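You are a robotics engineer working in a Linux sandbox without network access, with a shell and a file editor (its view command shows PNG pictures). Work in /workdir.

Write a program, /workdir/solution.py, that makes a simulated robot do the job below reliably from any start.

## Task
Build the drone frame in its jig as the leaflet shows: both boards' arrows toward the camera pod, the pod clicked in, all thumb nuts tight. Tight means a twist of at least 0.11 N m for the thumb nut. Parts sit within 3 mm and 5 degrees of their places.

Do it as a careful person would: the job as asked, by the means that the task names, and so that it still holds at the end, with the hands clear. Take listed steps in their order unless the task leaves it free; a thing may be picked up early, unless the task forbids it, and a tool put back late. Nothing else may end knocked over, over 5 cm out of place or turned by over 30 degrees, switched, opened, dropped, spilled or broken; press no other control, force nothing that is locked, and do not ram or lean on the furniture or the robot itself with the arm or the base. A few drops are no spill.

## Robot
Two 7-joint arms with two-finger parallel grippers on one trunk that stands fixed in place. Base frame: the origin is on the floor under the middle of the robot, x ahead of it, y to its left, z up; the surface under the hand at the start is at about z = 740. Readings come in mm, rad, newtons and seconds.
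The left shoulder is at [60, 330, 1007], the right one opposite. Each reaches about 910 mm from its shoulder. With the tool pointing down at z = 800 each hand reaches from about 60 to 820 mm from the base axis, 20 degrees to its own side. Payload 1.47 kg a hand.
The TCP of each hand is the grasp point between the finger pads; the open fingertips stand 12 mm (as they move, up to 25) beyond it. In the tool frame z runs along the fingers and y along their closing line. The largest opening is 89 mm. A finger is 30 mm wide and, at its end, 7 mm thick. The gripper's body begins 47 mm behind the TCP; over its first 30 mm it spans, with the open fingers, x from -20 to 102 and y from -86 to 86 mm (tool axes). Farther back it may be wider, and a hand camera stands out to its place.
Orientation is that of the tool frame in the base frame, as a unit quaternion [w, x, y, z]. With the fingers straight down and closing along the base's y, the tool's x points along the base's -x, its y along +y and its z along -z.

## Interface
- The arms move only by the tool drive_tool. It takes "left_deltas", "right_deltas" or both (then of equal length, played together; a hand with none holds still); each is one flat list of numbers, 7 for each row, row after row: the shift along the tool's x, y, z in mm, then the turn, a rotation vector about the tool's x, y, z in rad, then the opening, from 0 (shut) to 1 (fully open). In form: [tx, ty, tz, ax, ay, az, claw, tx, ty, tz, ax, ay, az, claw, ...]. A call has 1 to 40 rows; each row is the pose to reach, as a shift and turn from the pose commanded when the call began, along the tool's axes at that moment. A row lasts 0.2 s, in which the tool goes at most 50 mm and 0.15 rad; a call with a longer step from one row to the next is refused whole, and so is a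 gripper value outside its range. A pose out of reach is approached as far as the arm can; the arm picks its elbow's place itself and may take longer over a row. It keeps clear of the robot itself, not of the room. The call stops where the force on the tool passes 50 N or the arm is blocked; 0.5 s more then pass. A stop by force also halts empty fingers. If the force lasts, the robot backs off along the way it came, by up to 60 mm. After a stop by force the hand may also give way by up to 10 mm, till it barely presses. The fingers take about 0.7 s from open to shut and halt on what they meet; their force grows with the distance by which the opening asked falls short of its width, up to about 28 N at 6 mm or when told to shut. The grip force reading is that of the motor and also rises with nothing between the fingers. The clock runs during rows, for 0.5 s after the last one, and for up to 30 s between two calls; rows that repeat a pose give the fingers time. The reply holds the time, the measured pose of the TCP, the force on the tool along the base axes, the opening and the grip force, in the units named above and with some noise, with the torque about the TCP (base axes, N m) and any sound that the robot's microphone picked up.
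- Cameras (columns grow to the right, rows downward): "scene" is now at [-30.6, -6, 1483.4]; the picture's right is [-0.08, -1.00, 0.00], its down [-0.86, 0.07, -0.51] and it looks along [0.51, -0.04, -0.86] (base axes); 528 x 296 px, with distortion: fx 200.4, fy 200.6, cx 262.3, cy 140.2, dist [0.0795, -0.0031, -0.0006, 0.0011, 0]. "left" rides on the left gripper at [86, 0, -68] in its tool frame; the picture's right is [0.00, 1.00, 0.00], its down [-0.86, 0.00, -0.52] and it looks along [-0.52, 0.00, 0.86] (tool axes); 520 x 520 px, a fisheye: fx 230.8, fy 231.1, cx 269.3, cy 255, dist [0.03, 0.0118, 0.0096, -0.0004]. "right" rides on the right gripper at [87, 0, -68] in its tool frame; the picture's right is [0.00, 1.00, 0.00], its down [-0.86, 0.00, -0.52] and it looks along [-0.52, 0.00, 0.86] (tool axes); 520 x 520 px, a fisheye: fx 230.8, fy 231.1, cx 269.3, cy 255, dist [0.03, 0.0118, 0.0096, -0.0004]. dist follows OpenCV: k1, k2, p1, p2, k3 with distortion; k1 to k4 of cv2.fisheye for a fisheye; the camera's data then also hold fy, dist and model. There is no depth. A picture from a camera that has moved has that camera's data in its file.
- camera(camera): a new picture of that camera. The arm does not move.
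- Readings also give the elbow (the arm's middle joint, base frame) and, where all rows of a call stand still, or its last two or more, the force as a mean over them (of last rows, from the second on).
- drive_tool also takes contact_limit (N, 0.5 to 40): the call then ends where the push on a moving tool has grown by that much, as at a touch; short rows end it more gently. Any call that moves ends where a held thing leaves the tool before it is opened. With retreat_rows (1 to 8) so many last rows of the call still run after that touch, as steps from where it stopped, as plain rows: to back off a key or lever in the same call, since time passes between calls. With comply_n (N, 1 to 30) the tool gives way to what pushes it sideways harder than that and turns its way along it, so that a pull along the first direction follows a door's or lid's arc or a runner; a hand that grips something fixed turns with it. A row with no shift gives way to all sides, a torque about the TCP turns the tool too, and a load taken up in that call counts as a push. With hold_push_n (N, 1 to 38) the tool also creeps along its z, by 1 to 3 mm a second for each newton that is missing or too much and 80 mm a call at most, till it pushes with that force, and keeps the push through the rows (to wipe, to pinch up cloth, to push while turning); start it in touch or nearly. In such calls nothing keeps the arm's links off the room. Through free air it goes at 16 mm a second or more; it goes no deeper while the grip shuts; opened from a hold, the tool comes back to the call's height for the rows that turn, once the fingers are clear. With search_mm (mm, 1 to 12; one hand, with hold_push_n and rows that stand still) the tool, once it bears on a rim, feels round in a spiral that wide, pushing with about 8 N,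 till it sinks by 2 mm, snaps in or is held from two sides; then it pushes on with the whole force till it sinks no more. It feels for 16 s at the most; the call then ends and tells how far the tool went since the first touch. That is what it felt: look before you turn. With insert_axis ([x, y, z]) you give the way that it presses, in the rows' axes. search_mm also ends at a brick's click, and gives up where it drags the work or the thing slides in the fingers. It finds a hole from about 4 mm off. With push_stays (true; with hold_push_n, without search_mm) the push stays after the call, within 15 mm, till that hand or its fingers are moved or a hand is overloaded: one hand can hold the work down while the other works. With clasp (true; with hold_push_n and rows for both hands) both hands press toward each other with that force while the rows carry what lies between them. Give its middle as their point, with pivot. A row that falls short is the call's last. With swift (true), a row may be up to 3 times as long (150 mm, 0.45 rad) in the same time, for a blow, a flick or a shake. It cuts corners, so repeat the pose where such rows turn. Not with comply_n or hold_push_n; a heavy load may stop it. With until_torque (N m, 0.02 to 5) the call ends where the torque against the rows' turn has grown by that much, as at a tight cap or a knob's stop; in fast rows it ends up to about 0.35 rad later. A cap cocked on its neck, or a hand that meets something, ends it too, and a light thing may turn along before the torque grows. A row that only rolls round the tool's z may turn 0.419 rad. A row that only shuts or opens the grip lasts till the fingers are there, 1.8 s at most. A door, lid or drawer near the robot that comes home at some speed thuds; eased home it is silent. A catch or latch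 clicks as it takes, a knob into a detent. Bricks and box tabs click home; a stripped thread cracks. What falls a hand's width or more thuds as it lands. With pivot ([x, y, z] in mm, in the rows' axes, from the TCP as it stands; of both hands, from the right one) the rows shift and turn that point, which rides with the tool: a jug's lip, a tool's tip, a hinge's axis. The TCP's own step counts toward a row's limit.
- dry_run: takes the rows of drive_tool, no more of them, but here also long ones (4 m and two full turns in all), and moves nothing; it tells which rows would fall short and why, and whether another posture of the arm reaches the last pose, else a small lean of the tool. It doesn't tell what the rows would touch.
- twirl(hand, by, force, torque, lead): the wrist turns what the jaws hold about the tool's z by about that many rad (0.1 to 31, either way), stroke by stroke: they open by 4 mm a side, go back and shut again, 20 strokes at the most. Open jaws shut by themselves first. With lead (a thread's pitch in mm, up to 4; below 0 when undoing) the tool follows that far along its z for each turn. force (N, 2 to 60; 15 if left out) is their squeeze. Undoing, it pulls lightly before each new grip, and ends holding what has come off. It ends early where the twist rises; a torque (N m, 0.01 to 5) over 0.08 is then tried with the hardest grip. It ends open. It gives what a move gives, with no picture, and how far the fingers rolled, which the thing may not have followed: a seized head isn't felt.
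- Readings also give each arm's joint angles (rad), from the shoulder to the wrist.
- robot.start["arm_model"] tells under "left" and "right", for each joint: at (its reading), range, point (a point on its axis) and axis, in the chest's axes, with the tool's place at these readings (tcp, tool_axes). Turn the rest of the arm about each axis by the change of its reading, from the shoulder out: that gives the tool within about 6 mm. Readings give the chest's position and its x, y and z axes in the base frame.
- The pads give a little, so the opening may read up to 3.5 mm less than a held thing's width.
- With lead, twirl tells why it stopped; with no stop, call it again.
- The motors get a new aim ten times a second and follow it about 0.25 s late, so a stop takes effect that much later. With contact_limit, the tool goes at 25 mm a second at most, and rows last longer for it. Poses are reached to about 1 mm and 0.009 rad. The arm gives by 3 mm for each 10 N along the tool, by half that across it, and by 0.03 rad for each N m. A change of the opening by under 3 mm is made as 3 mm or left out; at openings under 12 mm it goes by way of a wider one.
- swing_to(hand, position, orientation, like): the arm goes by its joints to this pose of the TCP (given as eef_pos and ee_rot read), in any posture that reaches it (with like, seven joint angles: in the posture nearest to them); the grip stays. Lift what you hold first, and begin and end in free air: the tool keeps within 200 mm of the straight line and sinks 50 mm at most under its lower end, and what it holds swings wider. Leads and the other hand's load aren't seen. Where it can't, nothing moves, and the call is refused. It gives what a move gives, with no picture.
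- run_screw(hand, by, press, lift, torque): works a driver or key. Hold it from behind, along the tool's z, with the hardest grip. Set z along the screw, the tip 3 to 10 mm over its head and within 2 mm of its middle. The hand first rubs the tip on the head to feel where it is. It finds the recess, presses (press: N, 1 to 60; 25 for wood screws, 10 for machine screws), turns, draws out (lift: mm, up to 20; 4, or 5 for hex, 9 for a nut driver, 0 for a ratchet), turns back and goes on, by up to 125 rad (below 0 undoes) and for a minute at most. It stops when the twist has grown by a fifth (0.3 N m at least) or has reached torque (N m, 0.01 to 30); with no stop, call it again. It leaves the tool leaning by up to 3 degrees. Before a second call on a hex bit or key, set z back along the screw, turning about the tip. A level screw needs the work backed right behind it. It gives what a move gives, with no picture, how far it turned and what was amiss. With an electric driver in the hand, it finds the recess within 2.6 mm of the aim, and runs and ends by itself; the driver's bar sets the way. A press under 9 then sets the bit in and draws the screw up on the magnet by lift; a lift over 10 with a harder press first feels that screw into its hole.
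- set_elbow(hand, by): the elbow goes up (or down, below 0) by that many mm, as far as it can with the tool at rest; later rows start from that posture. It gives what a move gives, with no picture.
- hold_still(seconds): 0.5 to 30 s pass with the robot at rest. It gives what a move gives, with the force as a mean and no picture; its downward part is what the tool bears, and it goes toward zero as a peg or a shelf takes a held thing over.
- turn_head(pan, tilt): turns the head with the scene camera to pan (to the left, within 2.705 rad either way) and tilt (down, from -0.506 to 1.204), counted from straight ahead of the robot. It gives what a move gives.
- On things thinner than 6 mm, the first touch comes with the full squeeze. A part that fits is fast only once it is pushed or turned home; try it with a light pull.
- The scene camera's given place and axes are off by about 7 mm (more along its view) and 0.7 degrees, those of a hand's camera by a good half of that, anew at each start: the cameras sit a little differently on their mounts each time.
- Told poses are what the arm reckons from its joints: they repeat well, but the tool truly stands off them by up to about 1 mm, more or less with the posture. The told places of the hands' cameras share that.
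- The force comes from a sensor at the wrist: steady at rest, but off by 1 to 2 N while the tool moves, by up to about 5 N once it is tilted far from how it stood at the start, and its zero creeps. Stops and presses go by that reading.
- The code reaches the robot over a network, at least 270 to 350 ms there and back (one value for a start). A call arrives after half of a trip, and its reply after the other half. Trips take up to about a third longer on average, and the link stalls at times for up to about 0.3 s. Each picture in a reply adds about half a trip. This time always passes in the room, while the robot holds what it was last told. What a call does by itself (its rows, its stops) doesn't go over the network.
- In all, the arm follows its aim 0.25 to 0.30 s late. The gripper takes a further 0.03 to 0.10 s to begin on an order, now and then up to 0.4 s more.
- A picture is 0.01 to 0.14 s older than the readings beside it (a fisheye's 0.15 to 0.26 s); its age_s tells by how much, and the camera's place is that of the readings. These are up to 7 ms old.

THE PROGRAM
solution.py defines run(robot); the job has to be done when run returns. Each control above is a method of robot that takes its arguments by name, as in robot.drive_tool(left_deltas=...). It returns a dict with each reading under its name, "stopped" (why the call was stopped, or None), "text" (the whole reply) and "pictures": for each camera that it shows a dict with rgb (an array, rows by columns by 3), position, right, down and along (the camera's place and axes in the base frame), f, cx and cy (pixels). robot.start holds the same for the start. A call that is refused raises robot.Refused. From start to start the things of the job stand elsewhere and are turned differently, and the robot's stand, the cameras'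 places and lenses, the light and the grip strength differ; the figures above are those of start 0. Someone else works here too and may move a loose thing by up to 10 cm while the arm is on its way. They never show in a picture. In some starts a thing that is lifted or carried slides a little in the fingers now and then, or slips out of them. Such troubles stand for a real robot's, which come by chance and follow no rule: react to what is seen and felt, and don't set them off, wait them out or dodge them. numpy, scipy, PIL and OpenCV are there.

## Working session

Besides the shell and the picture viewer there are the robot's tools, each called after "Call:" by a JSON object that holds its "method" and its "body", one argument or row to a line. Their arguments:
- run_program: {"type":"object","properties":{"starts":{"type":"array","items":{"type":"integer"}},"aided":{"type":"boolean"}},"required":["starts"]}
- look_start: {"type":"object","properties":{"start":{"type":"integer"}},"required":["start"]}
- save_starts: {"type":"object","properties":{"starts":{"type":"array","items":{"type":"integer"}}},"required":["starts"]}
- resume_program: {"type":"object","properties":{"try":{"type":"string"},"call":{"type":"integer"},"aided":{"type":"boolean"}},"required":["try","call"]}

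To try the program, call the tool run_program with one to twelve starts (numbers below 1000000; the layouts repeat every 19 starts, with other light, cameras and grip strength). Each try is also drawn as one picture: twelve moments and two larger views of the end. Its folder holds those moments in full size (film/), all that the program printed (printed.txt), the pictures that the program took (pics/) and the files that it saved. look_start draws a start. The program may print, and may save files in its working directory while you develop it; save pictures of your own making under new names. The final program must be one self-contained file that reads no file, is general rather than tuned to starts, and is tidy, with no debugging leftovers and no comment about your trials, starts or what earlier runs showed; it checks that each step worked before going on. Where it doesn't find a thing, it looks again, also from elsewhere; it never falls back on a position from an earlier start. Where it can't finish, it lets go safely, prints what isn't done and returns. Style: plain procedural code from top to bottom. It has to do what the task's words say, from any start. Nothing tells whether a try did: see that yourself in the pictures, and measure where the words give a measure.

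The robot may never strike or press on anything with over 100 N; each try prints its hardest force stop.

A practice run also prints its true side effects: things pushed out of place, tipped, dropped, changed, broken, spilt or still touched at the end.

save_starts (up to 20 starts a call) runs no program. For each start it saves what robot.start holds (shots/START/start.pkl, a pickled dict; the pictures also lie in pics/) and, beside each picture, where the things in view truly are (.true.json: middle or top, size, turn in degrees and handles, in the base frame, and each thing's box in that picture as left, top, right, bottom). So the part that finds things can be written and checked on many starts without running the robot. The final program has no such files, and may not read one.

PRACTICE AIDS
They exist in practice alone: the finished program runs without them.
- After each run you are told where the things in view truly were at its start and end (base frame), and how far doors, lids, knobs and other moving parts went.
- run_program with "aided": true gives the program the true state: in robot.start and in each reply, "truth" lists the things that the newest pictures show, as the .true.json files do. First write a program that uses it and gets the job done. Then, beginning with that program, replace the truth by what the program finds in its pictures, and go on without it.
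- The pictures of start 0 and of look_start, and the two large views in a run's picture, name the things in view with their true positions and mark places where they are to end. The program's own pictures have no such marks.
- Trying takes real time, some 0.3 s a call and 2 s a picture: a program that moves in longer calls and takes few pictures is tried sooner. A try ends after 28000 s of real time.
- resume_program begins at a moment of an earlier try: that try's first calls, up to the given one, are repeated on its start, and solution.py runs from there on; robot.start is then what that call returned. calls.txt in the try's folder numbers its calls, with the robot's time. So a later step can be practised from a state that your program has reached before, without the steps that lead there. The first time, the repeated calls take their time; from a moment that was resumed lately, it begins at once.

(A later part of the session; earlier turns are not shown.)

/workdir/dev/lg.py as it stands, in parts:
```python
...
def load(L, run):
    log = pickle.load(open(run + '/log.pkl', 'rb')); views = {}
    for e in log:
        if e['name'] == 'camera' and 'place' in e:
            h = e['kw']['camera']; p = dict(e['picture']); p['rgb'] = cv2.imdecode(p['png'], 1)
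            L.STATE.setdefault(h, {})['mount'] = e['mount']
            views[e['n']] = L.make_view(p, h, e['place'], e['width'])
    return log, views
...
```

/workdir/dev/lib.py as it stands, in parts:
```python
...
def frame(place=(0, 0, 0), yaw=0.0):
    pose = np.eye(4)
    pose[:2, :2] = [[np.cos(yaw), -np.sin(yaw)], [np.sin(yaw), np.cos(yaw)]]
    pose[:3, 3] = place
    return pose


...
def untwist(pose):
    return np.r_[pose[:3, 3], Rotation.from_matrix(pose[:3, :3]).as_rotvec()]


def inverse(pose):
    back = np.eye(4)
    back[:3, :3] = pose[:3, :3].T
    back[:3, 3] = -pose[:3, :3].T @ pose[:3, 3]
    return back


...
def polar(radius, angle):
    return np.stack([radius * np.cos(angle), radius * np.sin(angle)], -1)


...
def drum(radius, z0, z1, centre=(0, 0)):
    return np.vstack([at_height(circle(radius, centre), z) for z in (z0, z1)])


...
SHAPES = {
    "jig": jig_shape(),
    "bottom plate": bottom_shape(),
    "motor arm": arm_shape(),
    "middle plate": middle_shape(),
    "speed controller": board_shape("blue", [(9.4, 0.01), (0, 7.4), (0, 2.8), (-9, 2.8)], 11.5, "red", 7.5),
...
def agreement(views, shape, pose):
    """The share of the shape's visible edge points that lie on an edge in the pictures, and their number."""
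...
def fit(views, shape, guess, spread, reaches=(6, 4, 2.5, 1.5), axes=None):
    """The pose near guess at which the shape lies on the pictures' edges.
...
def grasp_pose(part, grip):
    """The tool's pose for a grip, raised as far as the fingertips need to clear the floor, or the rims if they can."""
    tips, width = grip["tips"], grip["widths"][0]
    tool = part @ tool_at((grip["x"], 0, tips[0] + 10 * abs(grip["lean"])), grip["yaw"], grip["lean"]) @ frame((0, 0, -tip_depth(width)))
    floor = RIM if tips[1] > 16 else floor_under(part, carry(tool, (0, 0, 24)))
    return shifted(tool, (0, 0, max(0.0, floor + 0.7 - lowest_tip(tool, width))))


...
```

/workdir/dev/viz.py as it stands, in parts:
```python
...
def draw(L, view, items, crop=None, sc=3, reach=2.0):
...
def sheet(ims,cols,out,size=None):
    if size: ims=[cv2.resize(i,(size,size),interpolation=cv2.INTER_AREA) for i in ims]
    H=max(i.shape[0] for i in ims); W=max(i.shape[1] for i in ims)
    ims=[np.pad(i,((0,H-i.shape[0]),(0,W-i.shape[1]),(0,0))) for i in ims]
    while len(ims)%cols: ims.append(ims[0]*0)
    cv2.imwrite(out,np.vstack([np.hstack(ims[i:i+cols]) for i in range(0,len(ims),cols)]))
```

```bash
cd /workdir; cat runs/018_start38/notes.txt runs/018_start40/notes.txt | cut -c1-260
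```

```text
[1 3s] start left [ 0.71 -0.13 -0.2   2.   -0.03  1.27 -2.62] [76.0, 330.1, 1304.2]
[2 4s] swung left [ 0.71 -0.13 -0.2   2.   -0.03  1.27 -2.62] -> [ 0.83 -0.14 -0.31  2.   -0.04  1.27 -2.61] like [ 0.49  0.2   0.    2.    0.    0.9  -2.65] [ 0.1 -0.3 -0.1  0.   0.   0. ] 1.2 None
[3 7s] flown (620, -50.0, 865) left [ 0.76  0.86 -0.29  1.1   0.24  1.21 -1.25] [254.1, 165.1, 1160.9]
[4 11s] flown (650, 400.0, 865) left [ 0.46  0.64 -0.74  1.62  0.48  1.07 -0.44] [261.0, 269.9, 1218.0]
[5 14s] flown (330, 250.0, 865) left [ 0.84 -0.6  -0.59  2.82 -0.42  0.88  0.18] [-3.8, 446.0, 1274.0]
[6 17s] flown (400, 0, 865) left [ 2.78 -0.38 -1.94  2.16 -0.46  0.89 -1.81] [194.1, 328.8, 1273.0]
[7 21s] flown (700, 300.0, 865) left [ 2.7  -0.82 -2.4   1.35 -0.56  1.19 -1.85] [292.1, 400.9, 1178.9]
[8 24s] flown (320, 400.0, 865) left [ 2.32  0.67 -2.54  2.85  0.46  0.92 -1.49] [-19.1, 202.1, 1264.0]
[9 27s] flown (380, 0, 865) left [ 1.99  0.3  -1.22  2.22  0.37  0.86 -1.42] [64.1, 215.9, 1281.9]
[10 29s] flown (600, -50.0, 865) left [ 1.11  0.94 -0.84  1.2   0.68  1.28 -1.46] [210.0, 118.1, 1152.2]
[11 31s] elbow left [ 0.86  0.8  -0.38  1.23  0.3   1.17 -1.29] [234.0, 158.9, 1177.1]
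[11 31s] [ 0.13 -0.04 -0.02 -0.    0.    0.  ]
[12 36s] swung left [ 0.86  0.8  -0.38  1.23  0.3   1.17 -1.29] -> [ 0.21 -0.01 -0.14  2.26 -0.    0.9   1.86] like [0.07 0.2  0.   2.   0.   0.9  1.86] [ 0.47  0.21  0.3   0.    0.   -0.  ] 4.6 None
[13 41s] swung left [ 0.21 -0.01 -0.14  2.26 -0.    0.9   1.86] -> [ 0.2   0.67  0.49  1.36 -0.33  1.18 -2.46] like [ 0.55  0.2   0.    2.    0.    0.9  -2.64] [-0.52 -0.48 -0.4  -0.   -0.    0.  ] 5.9 None
[14 45s] swung left [ 0.2   0.67  0.49  1.36 -0.33  1.18 -2.46] -> [ 0.1  -0.55  0.    2.74  0.    0.95 -0.14] like [ 0.1   0.2   0.    2.    0.    0.9  -0.14] [-0.32  0.39  0.3  -0.   -0.    0.  ] 3.7 None
[15 47s] start right [ 0.72 -0.68 -1.    2.34 -0.59  1.27 -1.63] [-32.9, -469.9, 1253.2]
[16 50s] swung right [ 0.72 -0.68 -1.    2.34 -0.59  1.27 -1.63] -> [-0.44 -0.33 -0.03  2.37 -0.01  1.1  -2.13] like [-0.48  0.2   0.    2.    0.    0.9  -2.14] [ 0.06 -0.21  0.25  0.   -0.   -0.  ] 2.4 None
[17 54s] flown (620, 50.0, 865) right [ 0.38  0.87  0.38  1.09 -0.31  1.22 -1.  ] [291.0, -217.9, 1158.0]
[18 57s] flown (650, -400.0, 865) right [-0.11  0.52 -0.01  1.64  0.01  0.98 -0.15] [249.1, -350.9, 1236.1]
[19 60s] flown (330, -250.0, 865) right [ 0.1  -0.52  0.2   2.83  0.14  0.83 -0.25] [-41.1, -330.2, 1287.1]
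[20 64s] flown (400, 0, 865) right [ 0.73  0.15  0.04  2.17 -0.01  0.82 -2.13] [129.0, -265.0, 1289.1]
[21 67s] flown (700, -300.0, 865) right [ 0.22  0.7  -0.24  1.36  0.17  1.1  -2.24] [285.1, -293.0, 1198.8]
[22 70s] flown (320, -400.0, 865) right [ 0.1  -0.61 -0.4   2.86 -0.29  0.87 -0.92] [-64.9, -363.0, 1275.0]
[23 74s] flown (380, 0, 865) right [ 0.77  0.11  0.03  2.22 -0.    0.81 -1.14] [118.9, -270.9, 1293.0]
[24 76s] flown (600, 50.0, 865) right [ 0.65  0.76 -0.05  1.24  0.04  1.14 -1.16] [253.1, -187.2, 1183.0]
[25 77s] elbow right [ 0.65  0.76 -0.05  1.24  0.04  1.14 -1.16] [253.1, -187.2, 1183.0]
[25 77s] [-0.39  0.03  0.07 -0.   -0.    0.  ]
[26 81s] swung right [ 0.65  0.76 -0.05  1.24  0.04  1.14 -1.16] -> [ 0.14 -0.01 -0.07  2.26  0.    0.9   1.85] like [0.07 0.2  0.   2.   0.   0.9  1.86] [ 0.59 -0.13  0.5  -0.   -0.    0.  ] 4.4 None
[27 87s] swung right [ 0.14 -0.01 -0.07  2.26  0.    0.9   1.85] -> [ 0.2   0.67  0.5   1.37 -0.33  1.18 -2.46] like [ 0.55  0.2   0.    2.    0.    0.9  -2.64] [ 0.79  0.24  0.3   0.   -0.   -0.  ] 5.9 None
[28 91s] swung right [ 0.2   0.67  0.5   1.37 -0.33  1.18 -2.46] -> [ 0.1  -0.55  0.    2.74 -0.    0.95 -0.14] like [ 0.1   0.2   0.    2.    0.    0.9  -0.14] [-0.27 -0.17 -0.2  -0.   -0.    0.  ] 3.7 None
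[1 3s] start left [ 0.7  -0.21 -0.02  2.   -0.    1.35 -2.46] [53.0, 337.0, 1304.1]
[2 4s] swung left [ 0.7  -0.21 -0.02  2.   -0.    1.35 -2.46] -> [ 0.87 -0.22 -0.18  2.   -0.04  1.35 -2.43] like [ 0.67  0.2   0.    2.    0.    0.9  -2.47] [0.  0.  0.1 0.  0.  0. ] 1.3 None
[3 7s] flown (620, -50.0, 865) left [ 0.74  0.85 -0.24  1.1   0.19  1.21 -1.23] [256.0, 168.2, 1160.9]
[4 11s] flown (650, 400.0, 865) left [ 0.44  0.64 -0.71  1.62  0.46  1.06 -0.43] [261.1, 272.9, 1219.1]
[5 14s] flown (330, 250.0, 865) left [ 0.79 -0.58 -0.53  2.82 -0.37  0.87  0.16] [-8.1, 434.9, 1276.9]
[6 18s] flown (400, 0, 865) left [ 1.8   0.3  -1.07  2.16  0.35  0.86 -2.39] [79.8, 212.1, 1279.0]
[7 21s] flown (700, 300.0, 865) left [ 0.62  0.9  -0.9   1.32  0.7   1.25 -2.5 ] [287.0, 219.0, 1164.0]
[8 24s] flown (320, 400.0, 865) left [ 1.94  0.93 -2.18  2.81  0.81  1.14 -1.78] [23.1, 112.2, 1207.1]
[9 27s] flown (380, 0, 865) left [ 2.15  0.87 -1.55  2.15  0.96  1.2  -1.81] [-19.0, 113.9, 1196.2]
[10 30s] flown (600, -50.0, 865) left [ 1.22  1.12 -1.19  1.17  1.    1.44 -1.57] [198.1, 91.0, 1116.9]
[11 32s] elbow left [ 0.67  0.76 -0.09  1.23  0.06  1.15 -1.17] [251.1, 184.0, 1182.1]
[11 32s] [-0.    0.16  0.18  0.   -0.    0.  ]
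[12 37s] swung left [ 0.67  0.76 -0.09  1.23  0.06  1.15 -1.17] -> [ 0.17 -0.01 -0.1   2.26  0.    0.89  1.85] like [0.07 0.2  0.   2.   0.   0.9  1.86] [ 0.14 -0.17 -0.4   0.   -0.01 -0.  ] 4.6 None
[13 43s] swung left [ 0.17 -0.01 -0.1   2.26  0.    0.89  1.85] -> [ 0.21  0.67  0.49  1.36 -0.32  1.18 -2.47] like [ 0.55  0.2   0.    2.    0.    0.9  -2.64] [ 0.29 -0.21 -0.2   0.    0.    0.  ] 5.9 None
[14 46s] swung left [ 0.21  0.67  0.49  1.36 -0.32  1.18 -2.47] -> [ 0.1  -0.55  0.    2.74  0.    0.94 -0.14] like [ 0.1   0.2   0.    2.    0.    0.9  -0.14] [ 0.05  0.19 -0.4   0.    0.   -0.  ] 3.8 None
[15 49s] start right [ 0.79 -0.76 -1.04  2.33 -0.65  1.32 -1.58] [-36.1, -491.0, 1237.9]
[16 51s] swung right [ 0.79 -0.76 -1.04  2.33 -0.65  1.32 -1.58] -> [-0.44 -0.33 -0.03  2.37 -0.01  1.1  -2.13] like [-0.48  0.2   0.    2.    0.    0.9  -2.14] [ 0.12  0.25  0.45  0.   -0.   -0.  ] 2.6 None
[17 55s] flown (620, 50.0, 865) right [ 0.38  0.87  0.38  1.09 -0.31  1.23 -1.  ] [291.1, -217.0, 1158.1]
[18 59s] flown (650, -400.0, 865) right [-0.11  0.52 -0.01  1.64  0.01  0.98 -0.15] [249.0, -352.1, 1236.0]
[19 62s] flown (330, -250.0, 865) right [ 0.1  -0.53  0.21  2.83  0.14  0.83 -0.24] [-43.0, -329.1, 1286.0]
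[20 66s] flown (400, 0, 865) right [ 0.73  0.14  0.04  2.18 -0.    0.81 -2.14] [129.2, -266.0, 1289.1]
[21 69s] flown (700, -300.0, 865) right [ 0.2   0.7  -0.21  1.36  0.15  1.1  -2.23] [285.0, -297.0, 1199.0]
[22 72s] flown (320, -400.0, 865) right [ 0.1  -0.61 -0.39  2.86 -0.3   0.87 -0.92] [-66.0, -363.1, 1275.0]
[23 75s] flown (380, 0, 865) right [ 0.77  0.1   0.03  2.23 -0.01  0.8  -1.14] [117.9, -271.0, 1293.1]
[24 78s] flown (600, 50.0, 865) right [ 0.65  0.76 -0.06  1.24  0.05  1.14 -1.17] [252.0, -187.1, 1183.0]
[25 79s] elbow right [ 0.65  0.76 -0.06  1.24  0.05  1.14 -1.17] [252.1, -187.1, 1184.1]
[25 79s] [ 0.08 -0.45  0.19 -0.    0.   -0.  ]
[26 84s] swung right [ 0.65  0.76 -0.06  1.24  0.05  1.14 -1.17] -> [ 0.17 -0.01 -0.1   2.25  0.    0.9   1.85] like [0.07 0.2  0.   2.   0.   0.9  1.86] [ 0.01 -0.41 -0.3  -0.   -0.   -0.  ] 4.6 None
[27 90s] swung right [ 0.17 -0.01 -0.1   2.25  0.    0.9   1.85] -> [ 0.2   0.67  0.5   1.37 -0.33  1.18 -2.46] like [ 0.55  0.2   0.    2.    0.    0.9  -2.64] [-0.21  0.29  0.3   0.   -0.   -0.01] 6.0 None
[28 93s] swung right [ 0.2   0.67  0.5   1.37 -0.33  1.18 -2.46] -> [ 0.09 -0.55  0.    2.74  0.01  0.94 -0.15] like [ 0.1   0.2   0.    2.    0.    0.9  -0.14] [-0.58  0.68 -0.2   0.    0.    0.  ] 3.7 None
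```

```bash
cd /workdir; grep -n -i "push\|pod" runs/011_start0/printed.txt runs/013_start0/printed.txt | cut -c1-330 | head -20; python3 - <<'EOF'
import pickle
for r in ('011_start0','013_start0'):
    log=pickle.load(open(f'/workdir/runs/{r}/log.pkl','rb'))
    for e in log:
        if 'reply' in e and e['reply'].get('heard'): print(r,e.get('n'),e['reply']['heard'],{k:v for k,v in e['kw'].items() if 'deltas' not in k},e['reply']['right_eef_pos'],e['reply']['right_contact_force'])
EOF
cd dev; cat > t19.py <<'EOF'
import lib as L, lg, viz, numpy as np, sys, cv2
run='/workdir/runs/'+sys.argv[1]; log,views=lg.load(L,run); ims=[]
puts=[e for e in log if e.get('what')=='put']
for e in [puts[int(i)] for i in sys.argv[2].split(',')]:
    ns=sorted(n for n in views if n<=e['n'])[-2:]
    for n in ns[:1] if len(sys.argv)<4 else ns:
        v=views[n]; p=e['plan']
        ims.append(viz.draw(L,v,[('jig',e['jig']),('bottom plate',e['frame']),(p['kind'],v['tool']@p['held'])],sc=2)[60:800,150:930])
viz.sheet(ims,2,'/workdir/tmp/a.png')
EOF
python3 t19.py 017_start48 -4,-3,-2,-1
```

```text
runs/011_start0/printed.txt:19:[48 232s] camera pod (387.3 -219.8 745.8 | -67.9 t0.0) (np.float64(0.6167883211678832), 274)
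runs/011_start0/printed.txt:26:[61 258s] push 15 pos [-0.01 -0.    0.72] F [-7.3, -8.9, 13.9] M [0.0, 0.1, -0.01] w 32.9 g 27.9 |  | []
runs/011_start0/printed.txt:27:[62 261s] push 30 pos [ 0.09  0.5  -0.58] F [-12.5, -12.5, 28.0] M [-0.22, 0.3, 0.03] w 32.9 g 27.8 |  | []
runs/013_start0/printed.txt:21:[48 231s] camera pod (387.2 -219.9 745.8 | -68.1 t0.0) (np.float64(0.6459854014598541), 274)
runs/013_start0/printed.txt:29:[61 256s] push 15 pos [1.48 1.73 3.04] F [-2.3, -3.0, 14.7] M [0.34, 0.11, 0.0] w 32.9 g 28.1 |  | []
runs/013_start0/printed.txt:30:[62 259s] push 30 pos [1.88 2.23 0.64] F [-8.1, -7.7, 28.8] M [-0.03, 0.21, -0.01] w 32.9 g 28.5 |  | []
011_start0 60 snap {'contact_limit': 8} [431.5, 76.4, 789.2] [-0.4, -0.8, -2.3]
```

View /workdir/tmp/a.png

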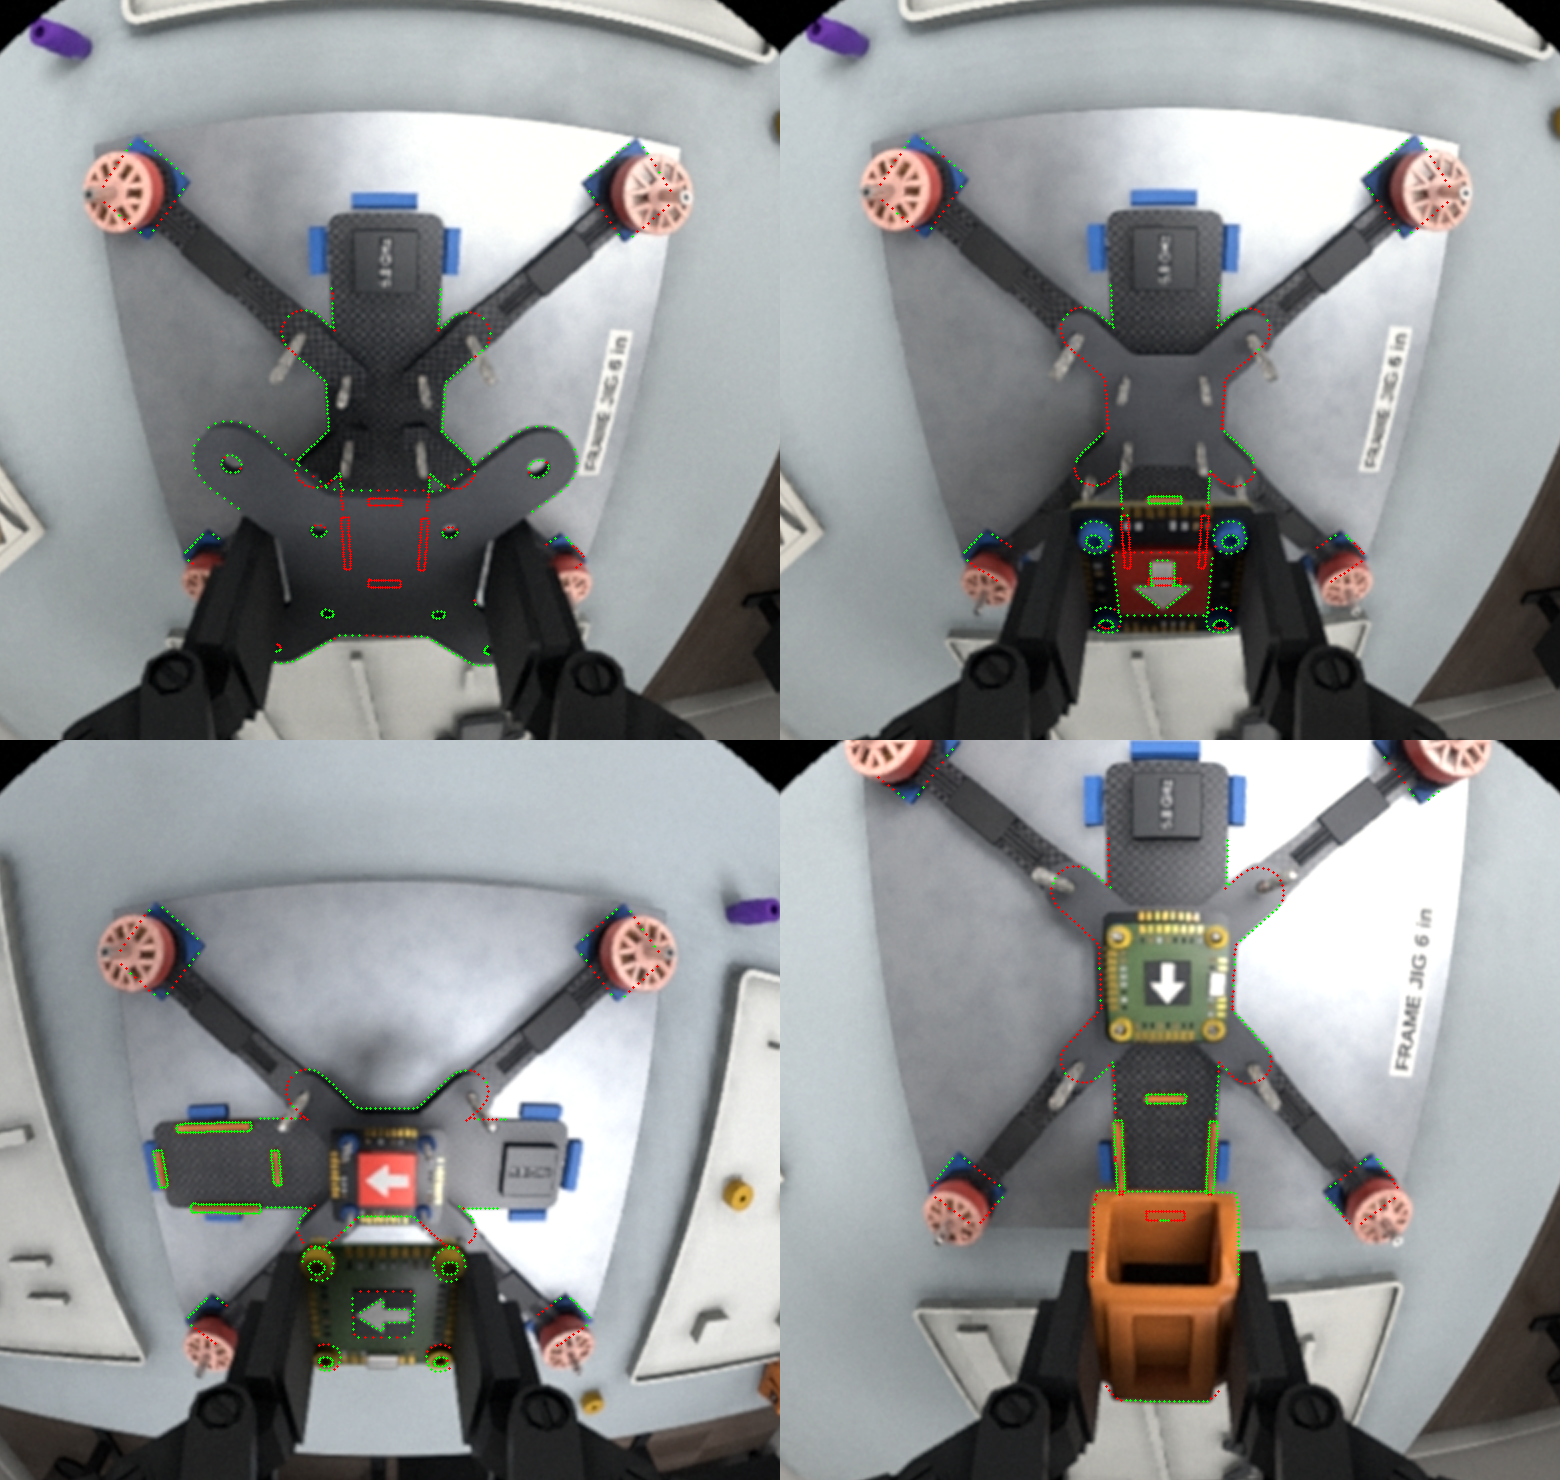

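```bash
cd /workdir/dev; cat > t20.py <<'EOF'
import lib as L, lg, viz, numpy as np, sys, cv2
run='/workdir/runs/017_start48'; log,views=lg.load(L,run); ims=[]
puts=[e for e in log if e.get('what')=='put']
def bolts(r1,r2):
    return {'rims':[],'solids':[(L.drum(r,z0,z1,L.polar(R,a)),'light') for a in L.DIAGONALS for R,r,z0,z1 in ((L.OUTER,r1,9,50.5),(L.INNER,r2,9,31))]}
for e in [puts[i] for i in (-4,-3)]:
    n=sorted(n for n in views if n<=e['n'])[-1]; v=views[n]
    im=viz.draw(L,v,[(bolts(2,1.5),e['frame'])],sc=5,crop=150); ims.append(im)
viz.sheet(ims,2,'/workdir/tmp/a.png')
EOF
python3 t20.py
```

```text
(no output)
```

View /workdir/tmp/a.png

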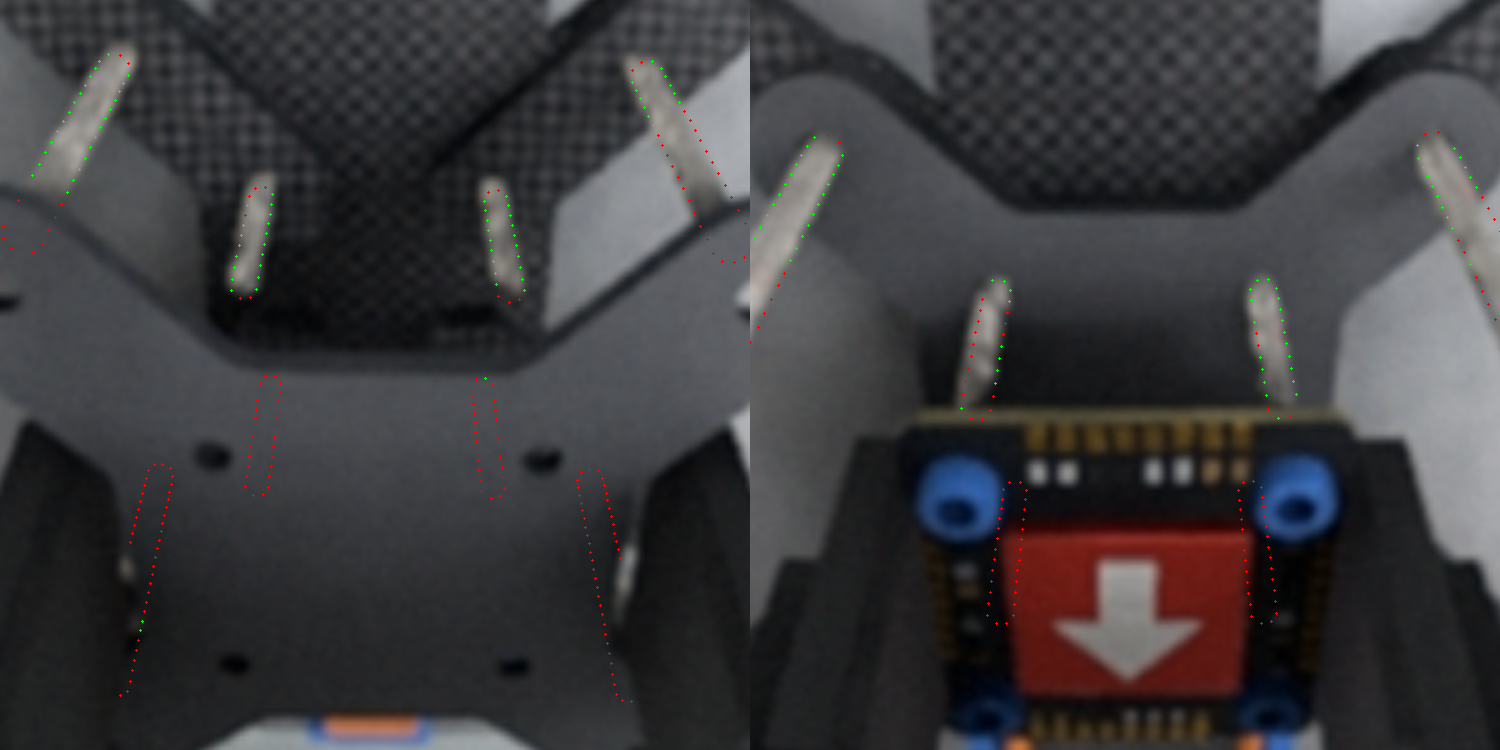

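```bash
cd /workdir/dev; cat > t21.py <<'EOF'
import lib as L, lg, viz, numpy as np, sys, cv2
ims=[]
for r in ('017_start38','017_start39','017_start43','017_start48'):
    log,views=lg.load(L,'/workdir/runs/'+r)
    for i,e in enumerate(log):
        if e.get('what')=='put' and e['plan']['kind']=='motor arm':
            s=[x for x in log[:i] if x.get('what')=='seen'][-1]; p=e['plan']
            held0=L.inverse(L.grasp_pose(s['pose'],p['grip']))@s['pose']
            ns=sorted(n for n in views if n<=e['n'])[-2:]; out='%s x%d y%d l%d'%(r[-2:],p['grip']['x'],np.degrees(p['grip']['yaw']),np.degrees(p['grip']['lean']))
            for n in ns:
                v=views[n]; tips=v['tool']@L.frame((0,0,20)); g=v['tool']@held0
                for sp in (0.03,0.004):
                    P=L.fit([v],L.SHAPES['motor arm'],g,(0.7,0.4,2.5,0.03,sp,0.01),(4,2.5,1.5),tips)
                    d=L.untwist(L.inverse(tips)@P@L.inverse(g)@tips)*[1,1,1,57.3,57.3,57.3]
                    out+=' | %5.1f %5.1f p%5.1f %.2f'%(d[0],d[2],d[4],L.agreement([v],L.SHAPES['motor arm'],P)[0])
                if len(ims)<2 or (r[-2:]=='39' and len(ims)<4): ims.append(viz.draw(L,v,[('motor arm',g)],sc=2,crop=390))
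            print(out)
viz.sheet(ims,2,'/workdir/tmp/a.png')
EOF
python3 t21.py
```

```text
Traceback (most recent call last):
  File "/workdir/dev/t21.py", line 8, in <module>
    held0=L.inverse(L.grasp_pose(s['pose'],p['grip']))@s['pose']
                    ~~~~~~~~~~~~^^^^^^^^^^^^^^^^^^^^^
  File "/workdir/dev/lib.py", line 1047, in grasp_pose
    floor = RIM if tips[1] > 16 else floor_under(part, carry(tool, (0, 0, 24)))
                                     ~~~~~~~~~~~^^^^^^^^^^^^^^^^^^^^^^^^^^^^^^^
  File "/workdir/dev/lib.py", line 1036, in floor_under
    jig = STATE["jig"]
          ~~~~~^^^^^^^
KeyError: 'jig'
```

View /workdir/tmp/a.png

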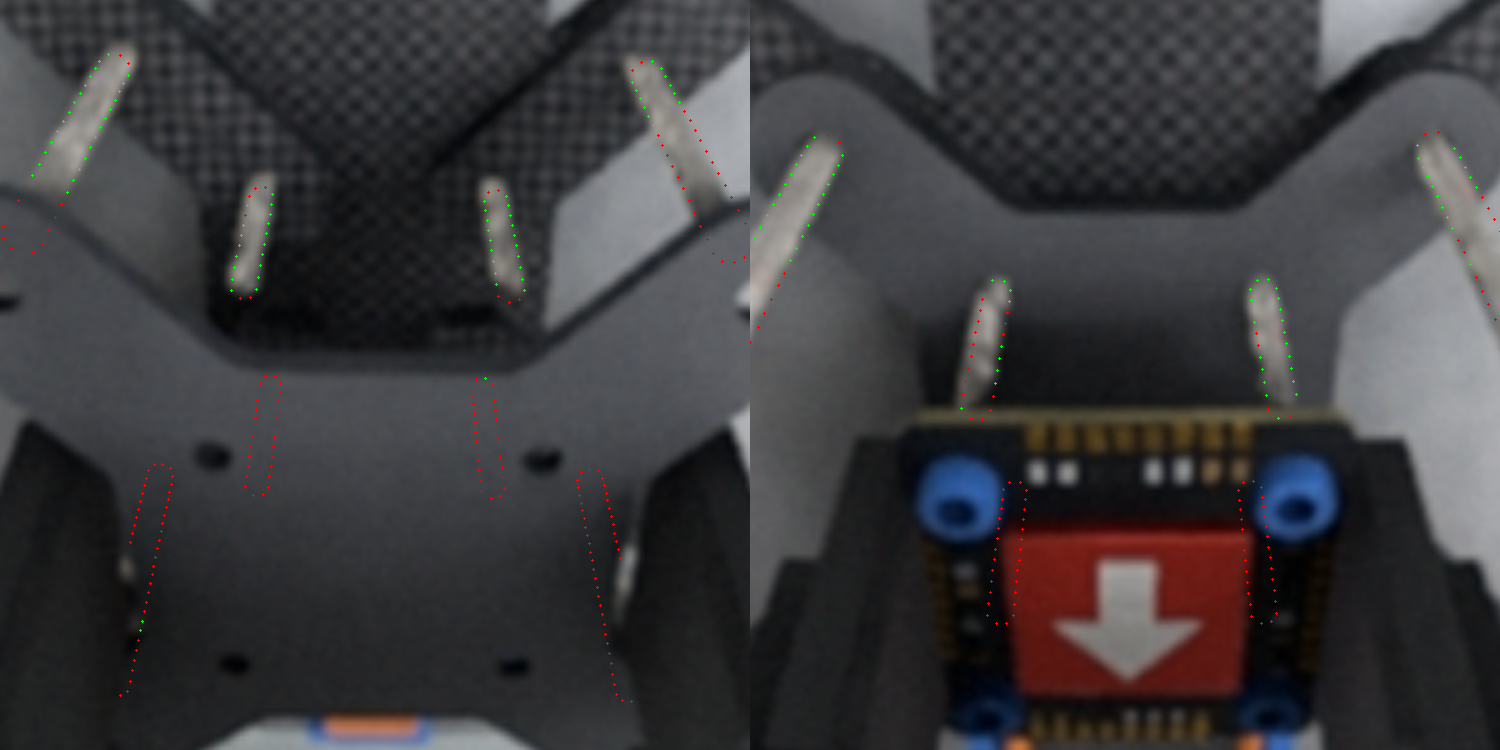

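```bash
cd /workdir/dev; sed -i "s/            s=\[x for x in log/            L.STATE['jig']=e['jig']; s=[x for x in log/" t21.py; python3 t21.py && python3 -c "
import cv2; a=cv2.imread('/workdir/tmp/a.png'); cv2.imwrite('/workdir/tmp/a.png',cv2.resize(a,None,fx=0.75,fy=0.75,interpolation=cv2.INTER_AREA))"
```

```text
38 x72 y0 l-6 |   0.2  -1.3 p  1.6 0.80 |   0.3  -2.4 p  0.0 0.80 |   0.0  -0.8 p  2.3 0.83 |   0.2  -2.5 p  0.1 0.83
39 x72 y180 l0 |  -0.2   1.0 p  1.2 0.94 |  -0.6   0.6 p  0.1 0.79 |  -0.2   0.9 p  1.1 0.94 |  -0.5   0.4 p  0.1 0.80
43 x14 y0 l6 |   0.1   0.5 p -0.7 0.66 |   0.2   0.3 p -0.0 0.67 |   0.1   0.5 p -0.7 0.72 |   0.1   0.4 p -0.0 0.73
43 x72 y0 l6 |   0.3  -0.4 p  0.4 0.72 |   0.3  -0.2 p  0.1 0.72 |  -0.3  -0.3 p  0.5 0.72 |   0.2  -0.2 p  0.1 0.72
43 x113 y59 l0 |   0.2  -0.0 p -1.5 0.58 |   0.1  -0.3 p -0.0 0.55 |  -0.1   0.6 p -1.1 0.79 |  -0.2   0.5 p -0.0 0.76
43 x72 y0 l0 |  -0.1  -0.1 p  0.5 0.86 |  -0.1  -0.4 p  0.0 0.87 |  -0.2   0.1 p  1.0 0.90 |  -0.1  -0.6 p  0.0 0.85
43 x113 y180 l0 |   0.1   0.8 p -0.8 0.88 |   0.5   0.3 p -0.2 0.89 |   0.1   0.8 p -0.8 0.83 |   0.4   0.2 p -0.2 0.83
43 x72 y0 l0 |  -0.8   0.8 p  1.5 0.90 |  -0.7  -0.5 p  0.0 0.85 |  -0.8   1.1 p  1.5 0.91 |  -0.7  -0.2 p  0.0 0.84
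48 x72 y180 l-6 |  -1.9   0.5 p -0.0 0.59 |  -2.2   0.7 p -0.0 0.67 |  -1.6   0.3 p -0.0 0.54 |  -1.7   0.4 p -0.0 0.55
48 x72 y180 l0 |   0.4   0.0 p -0.9 0.92 |   0.6   0.5 p -0.1 0.81 |   0.4   0.1 p -0.9 0.96 |   0.6   0.6 p -0.1 0.85
48 x72 y0 l-6 |  -0.6   1.4 p  0.5 0.71 |  -0.6   1.2 p  0.0 0.72 |  -1.0   1.5 p  1.1 0.82 |  -0.9   0.7 p  0.0 0.80
48 x113 y119 l-16 |  -0.1   0.9 p -0.5 0.95 |  -0.1   0.8 p -0.0 0.95 |  -0.0   0.7 p -0.4 0.95 |  -0.0   0.7 p -0.0 0.95
48 x72 y180 l0 |  -0.7   0.8 p -1.1 0.85 |  -0.4   1.4 p -0.0 0.71 |  -0.8   1.0 p -1.1 0.90 |  -0.6   2.0 p  0.1 0.80
```

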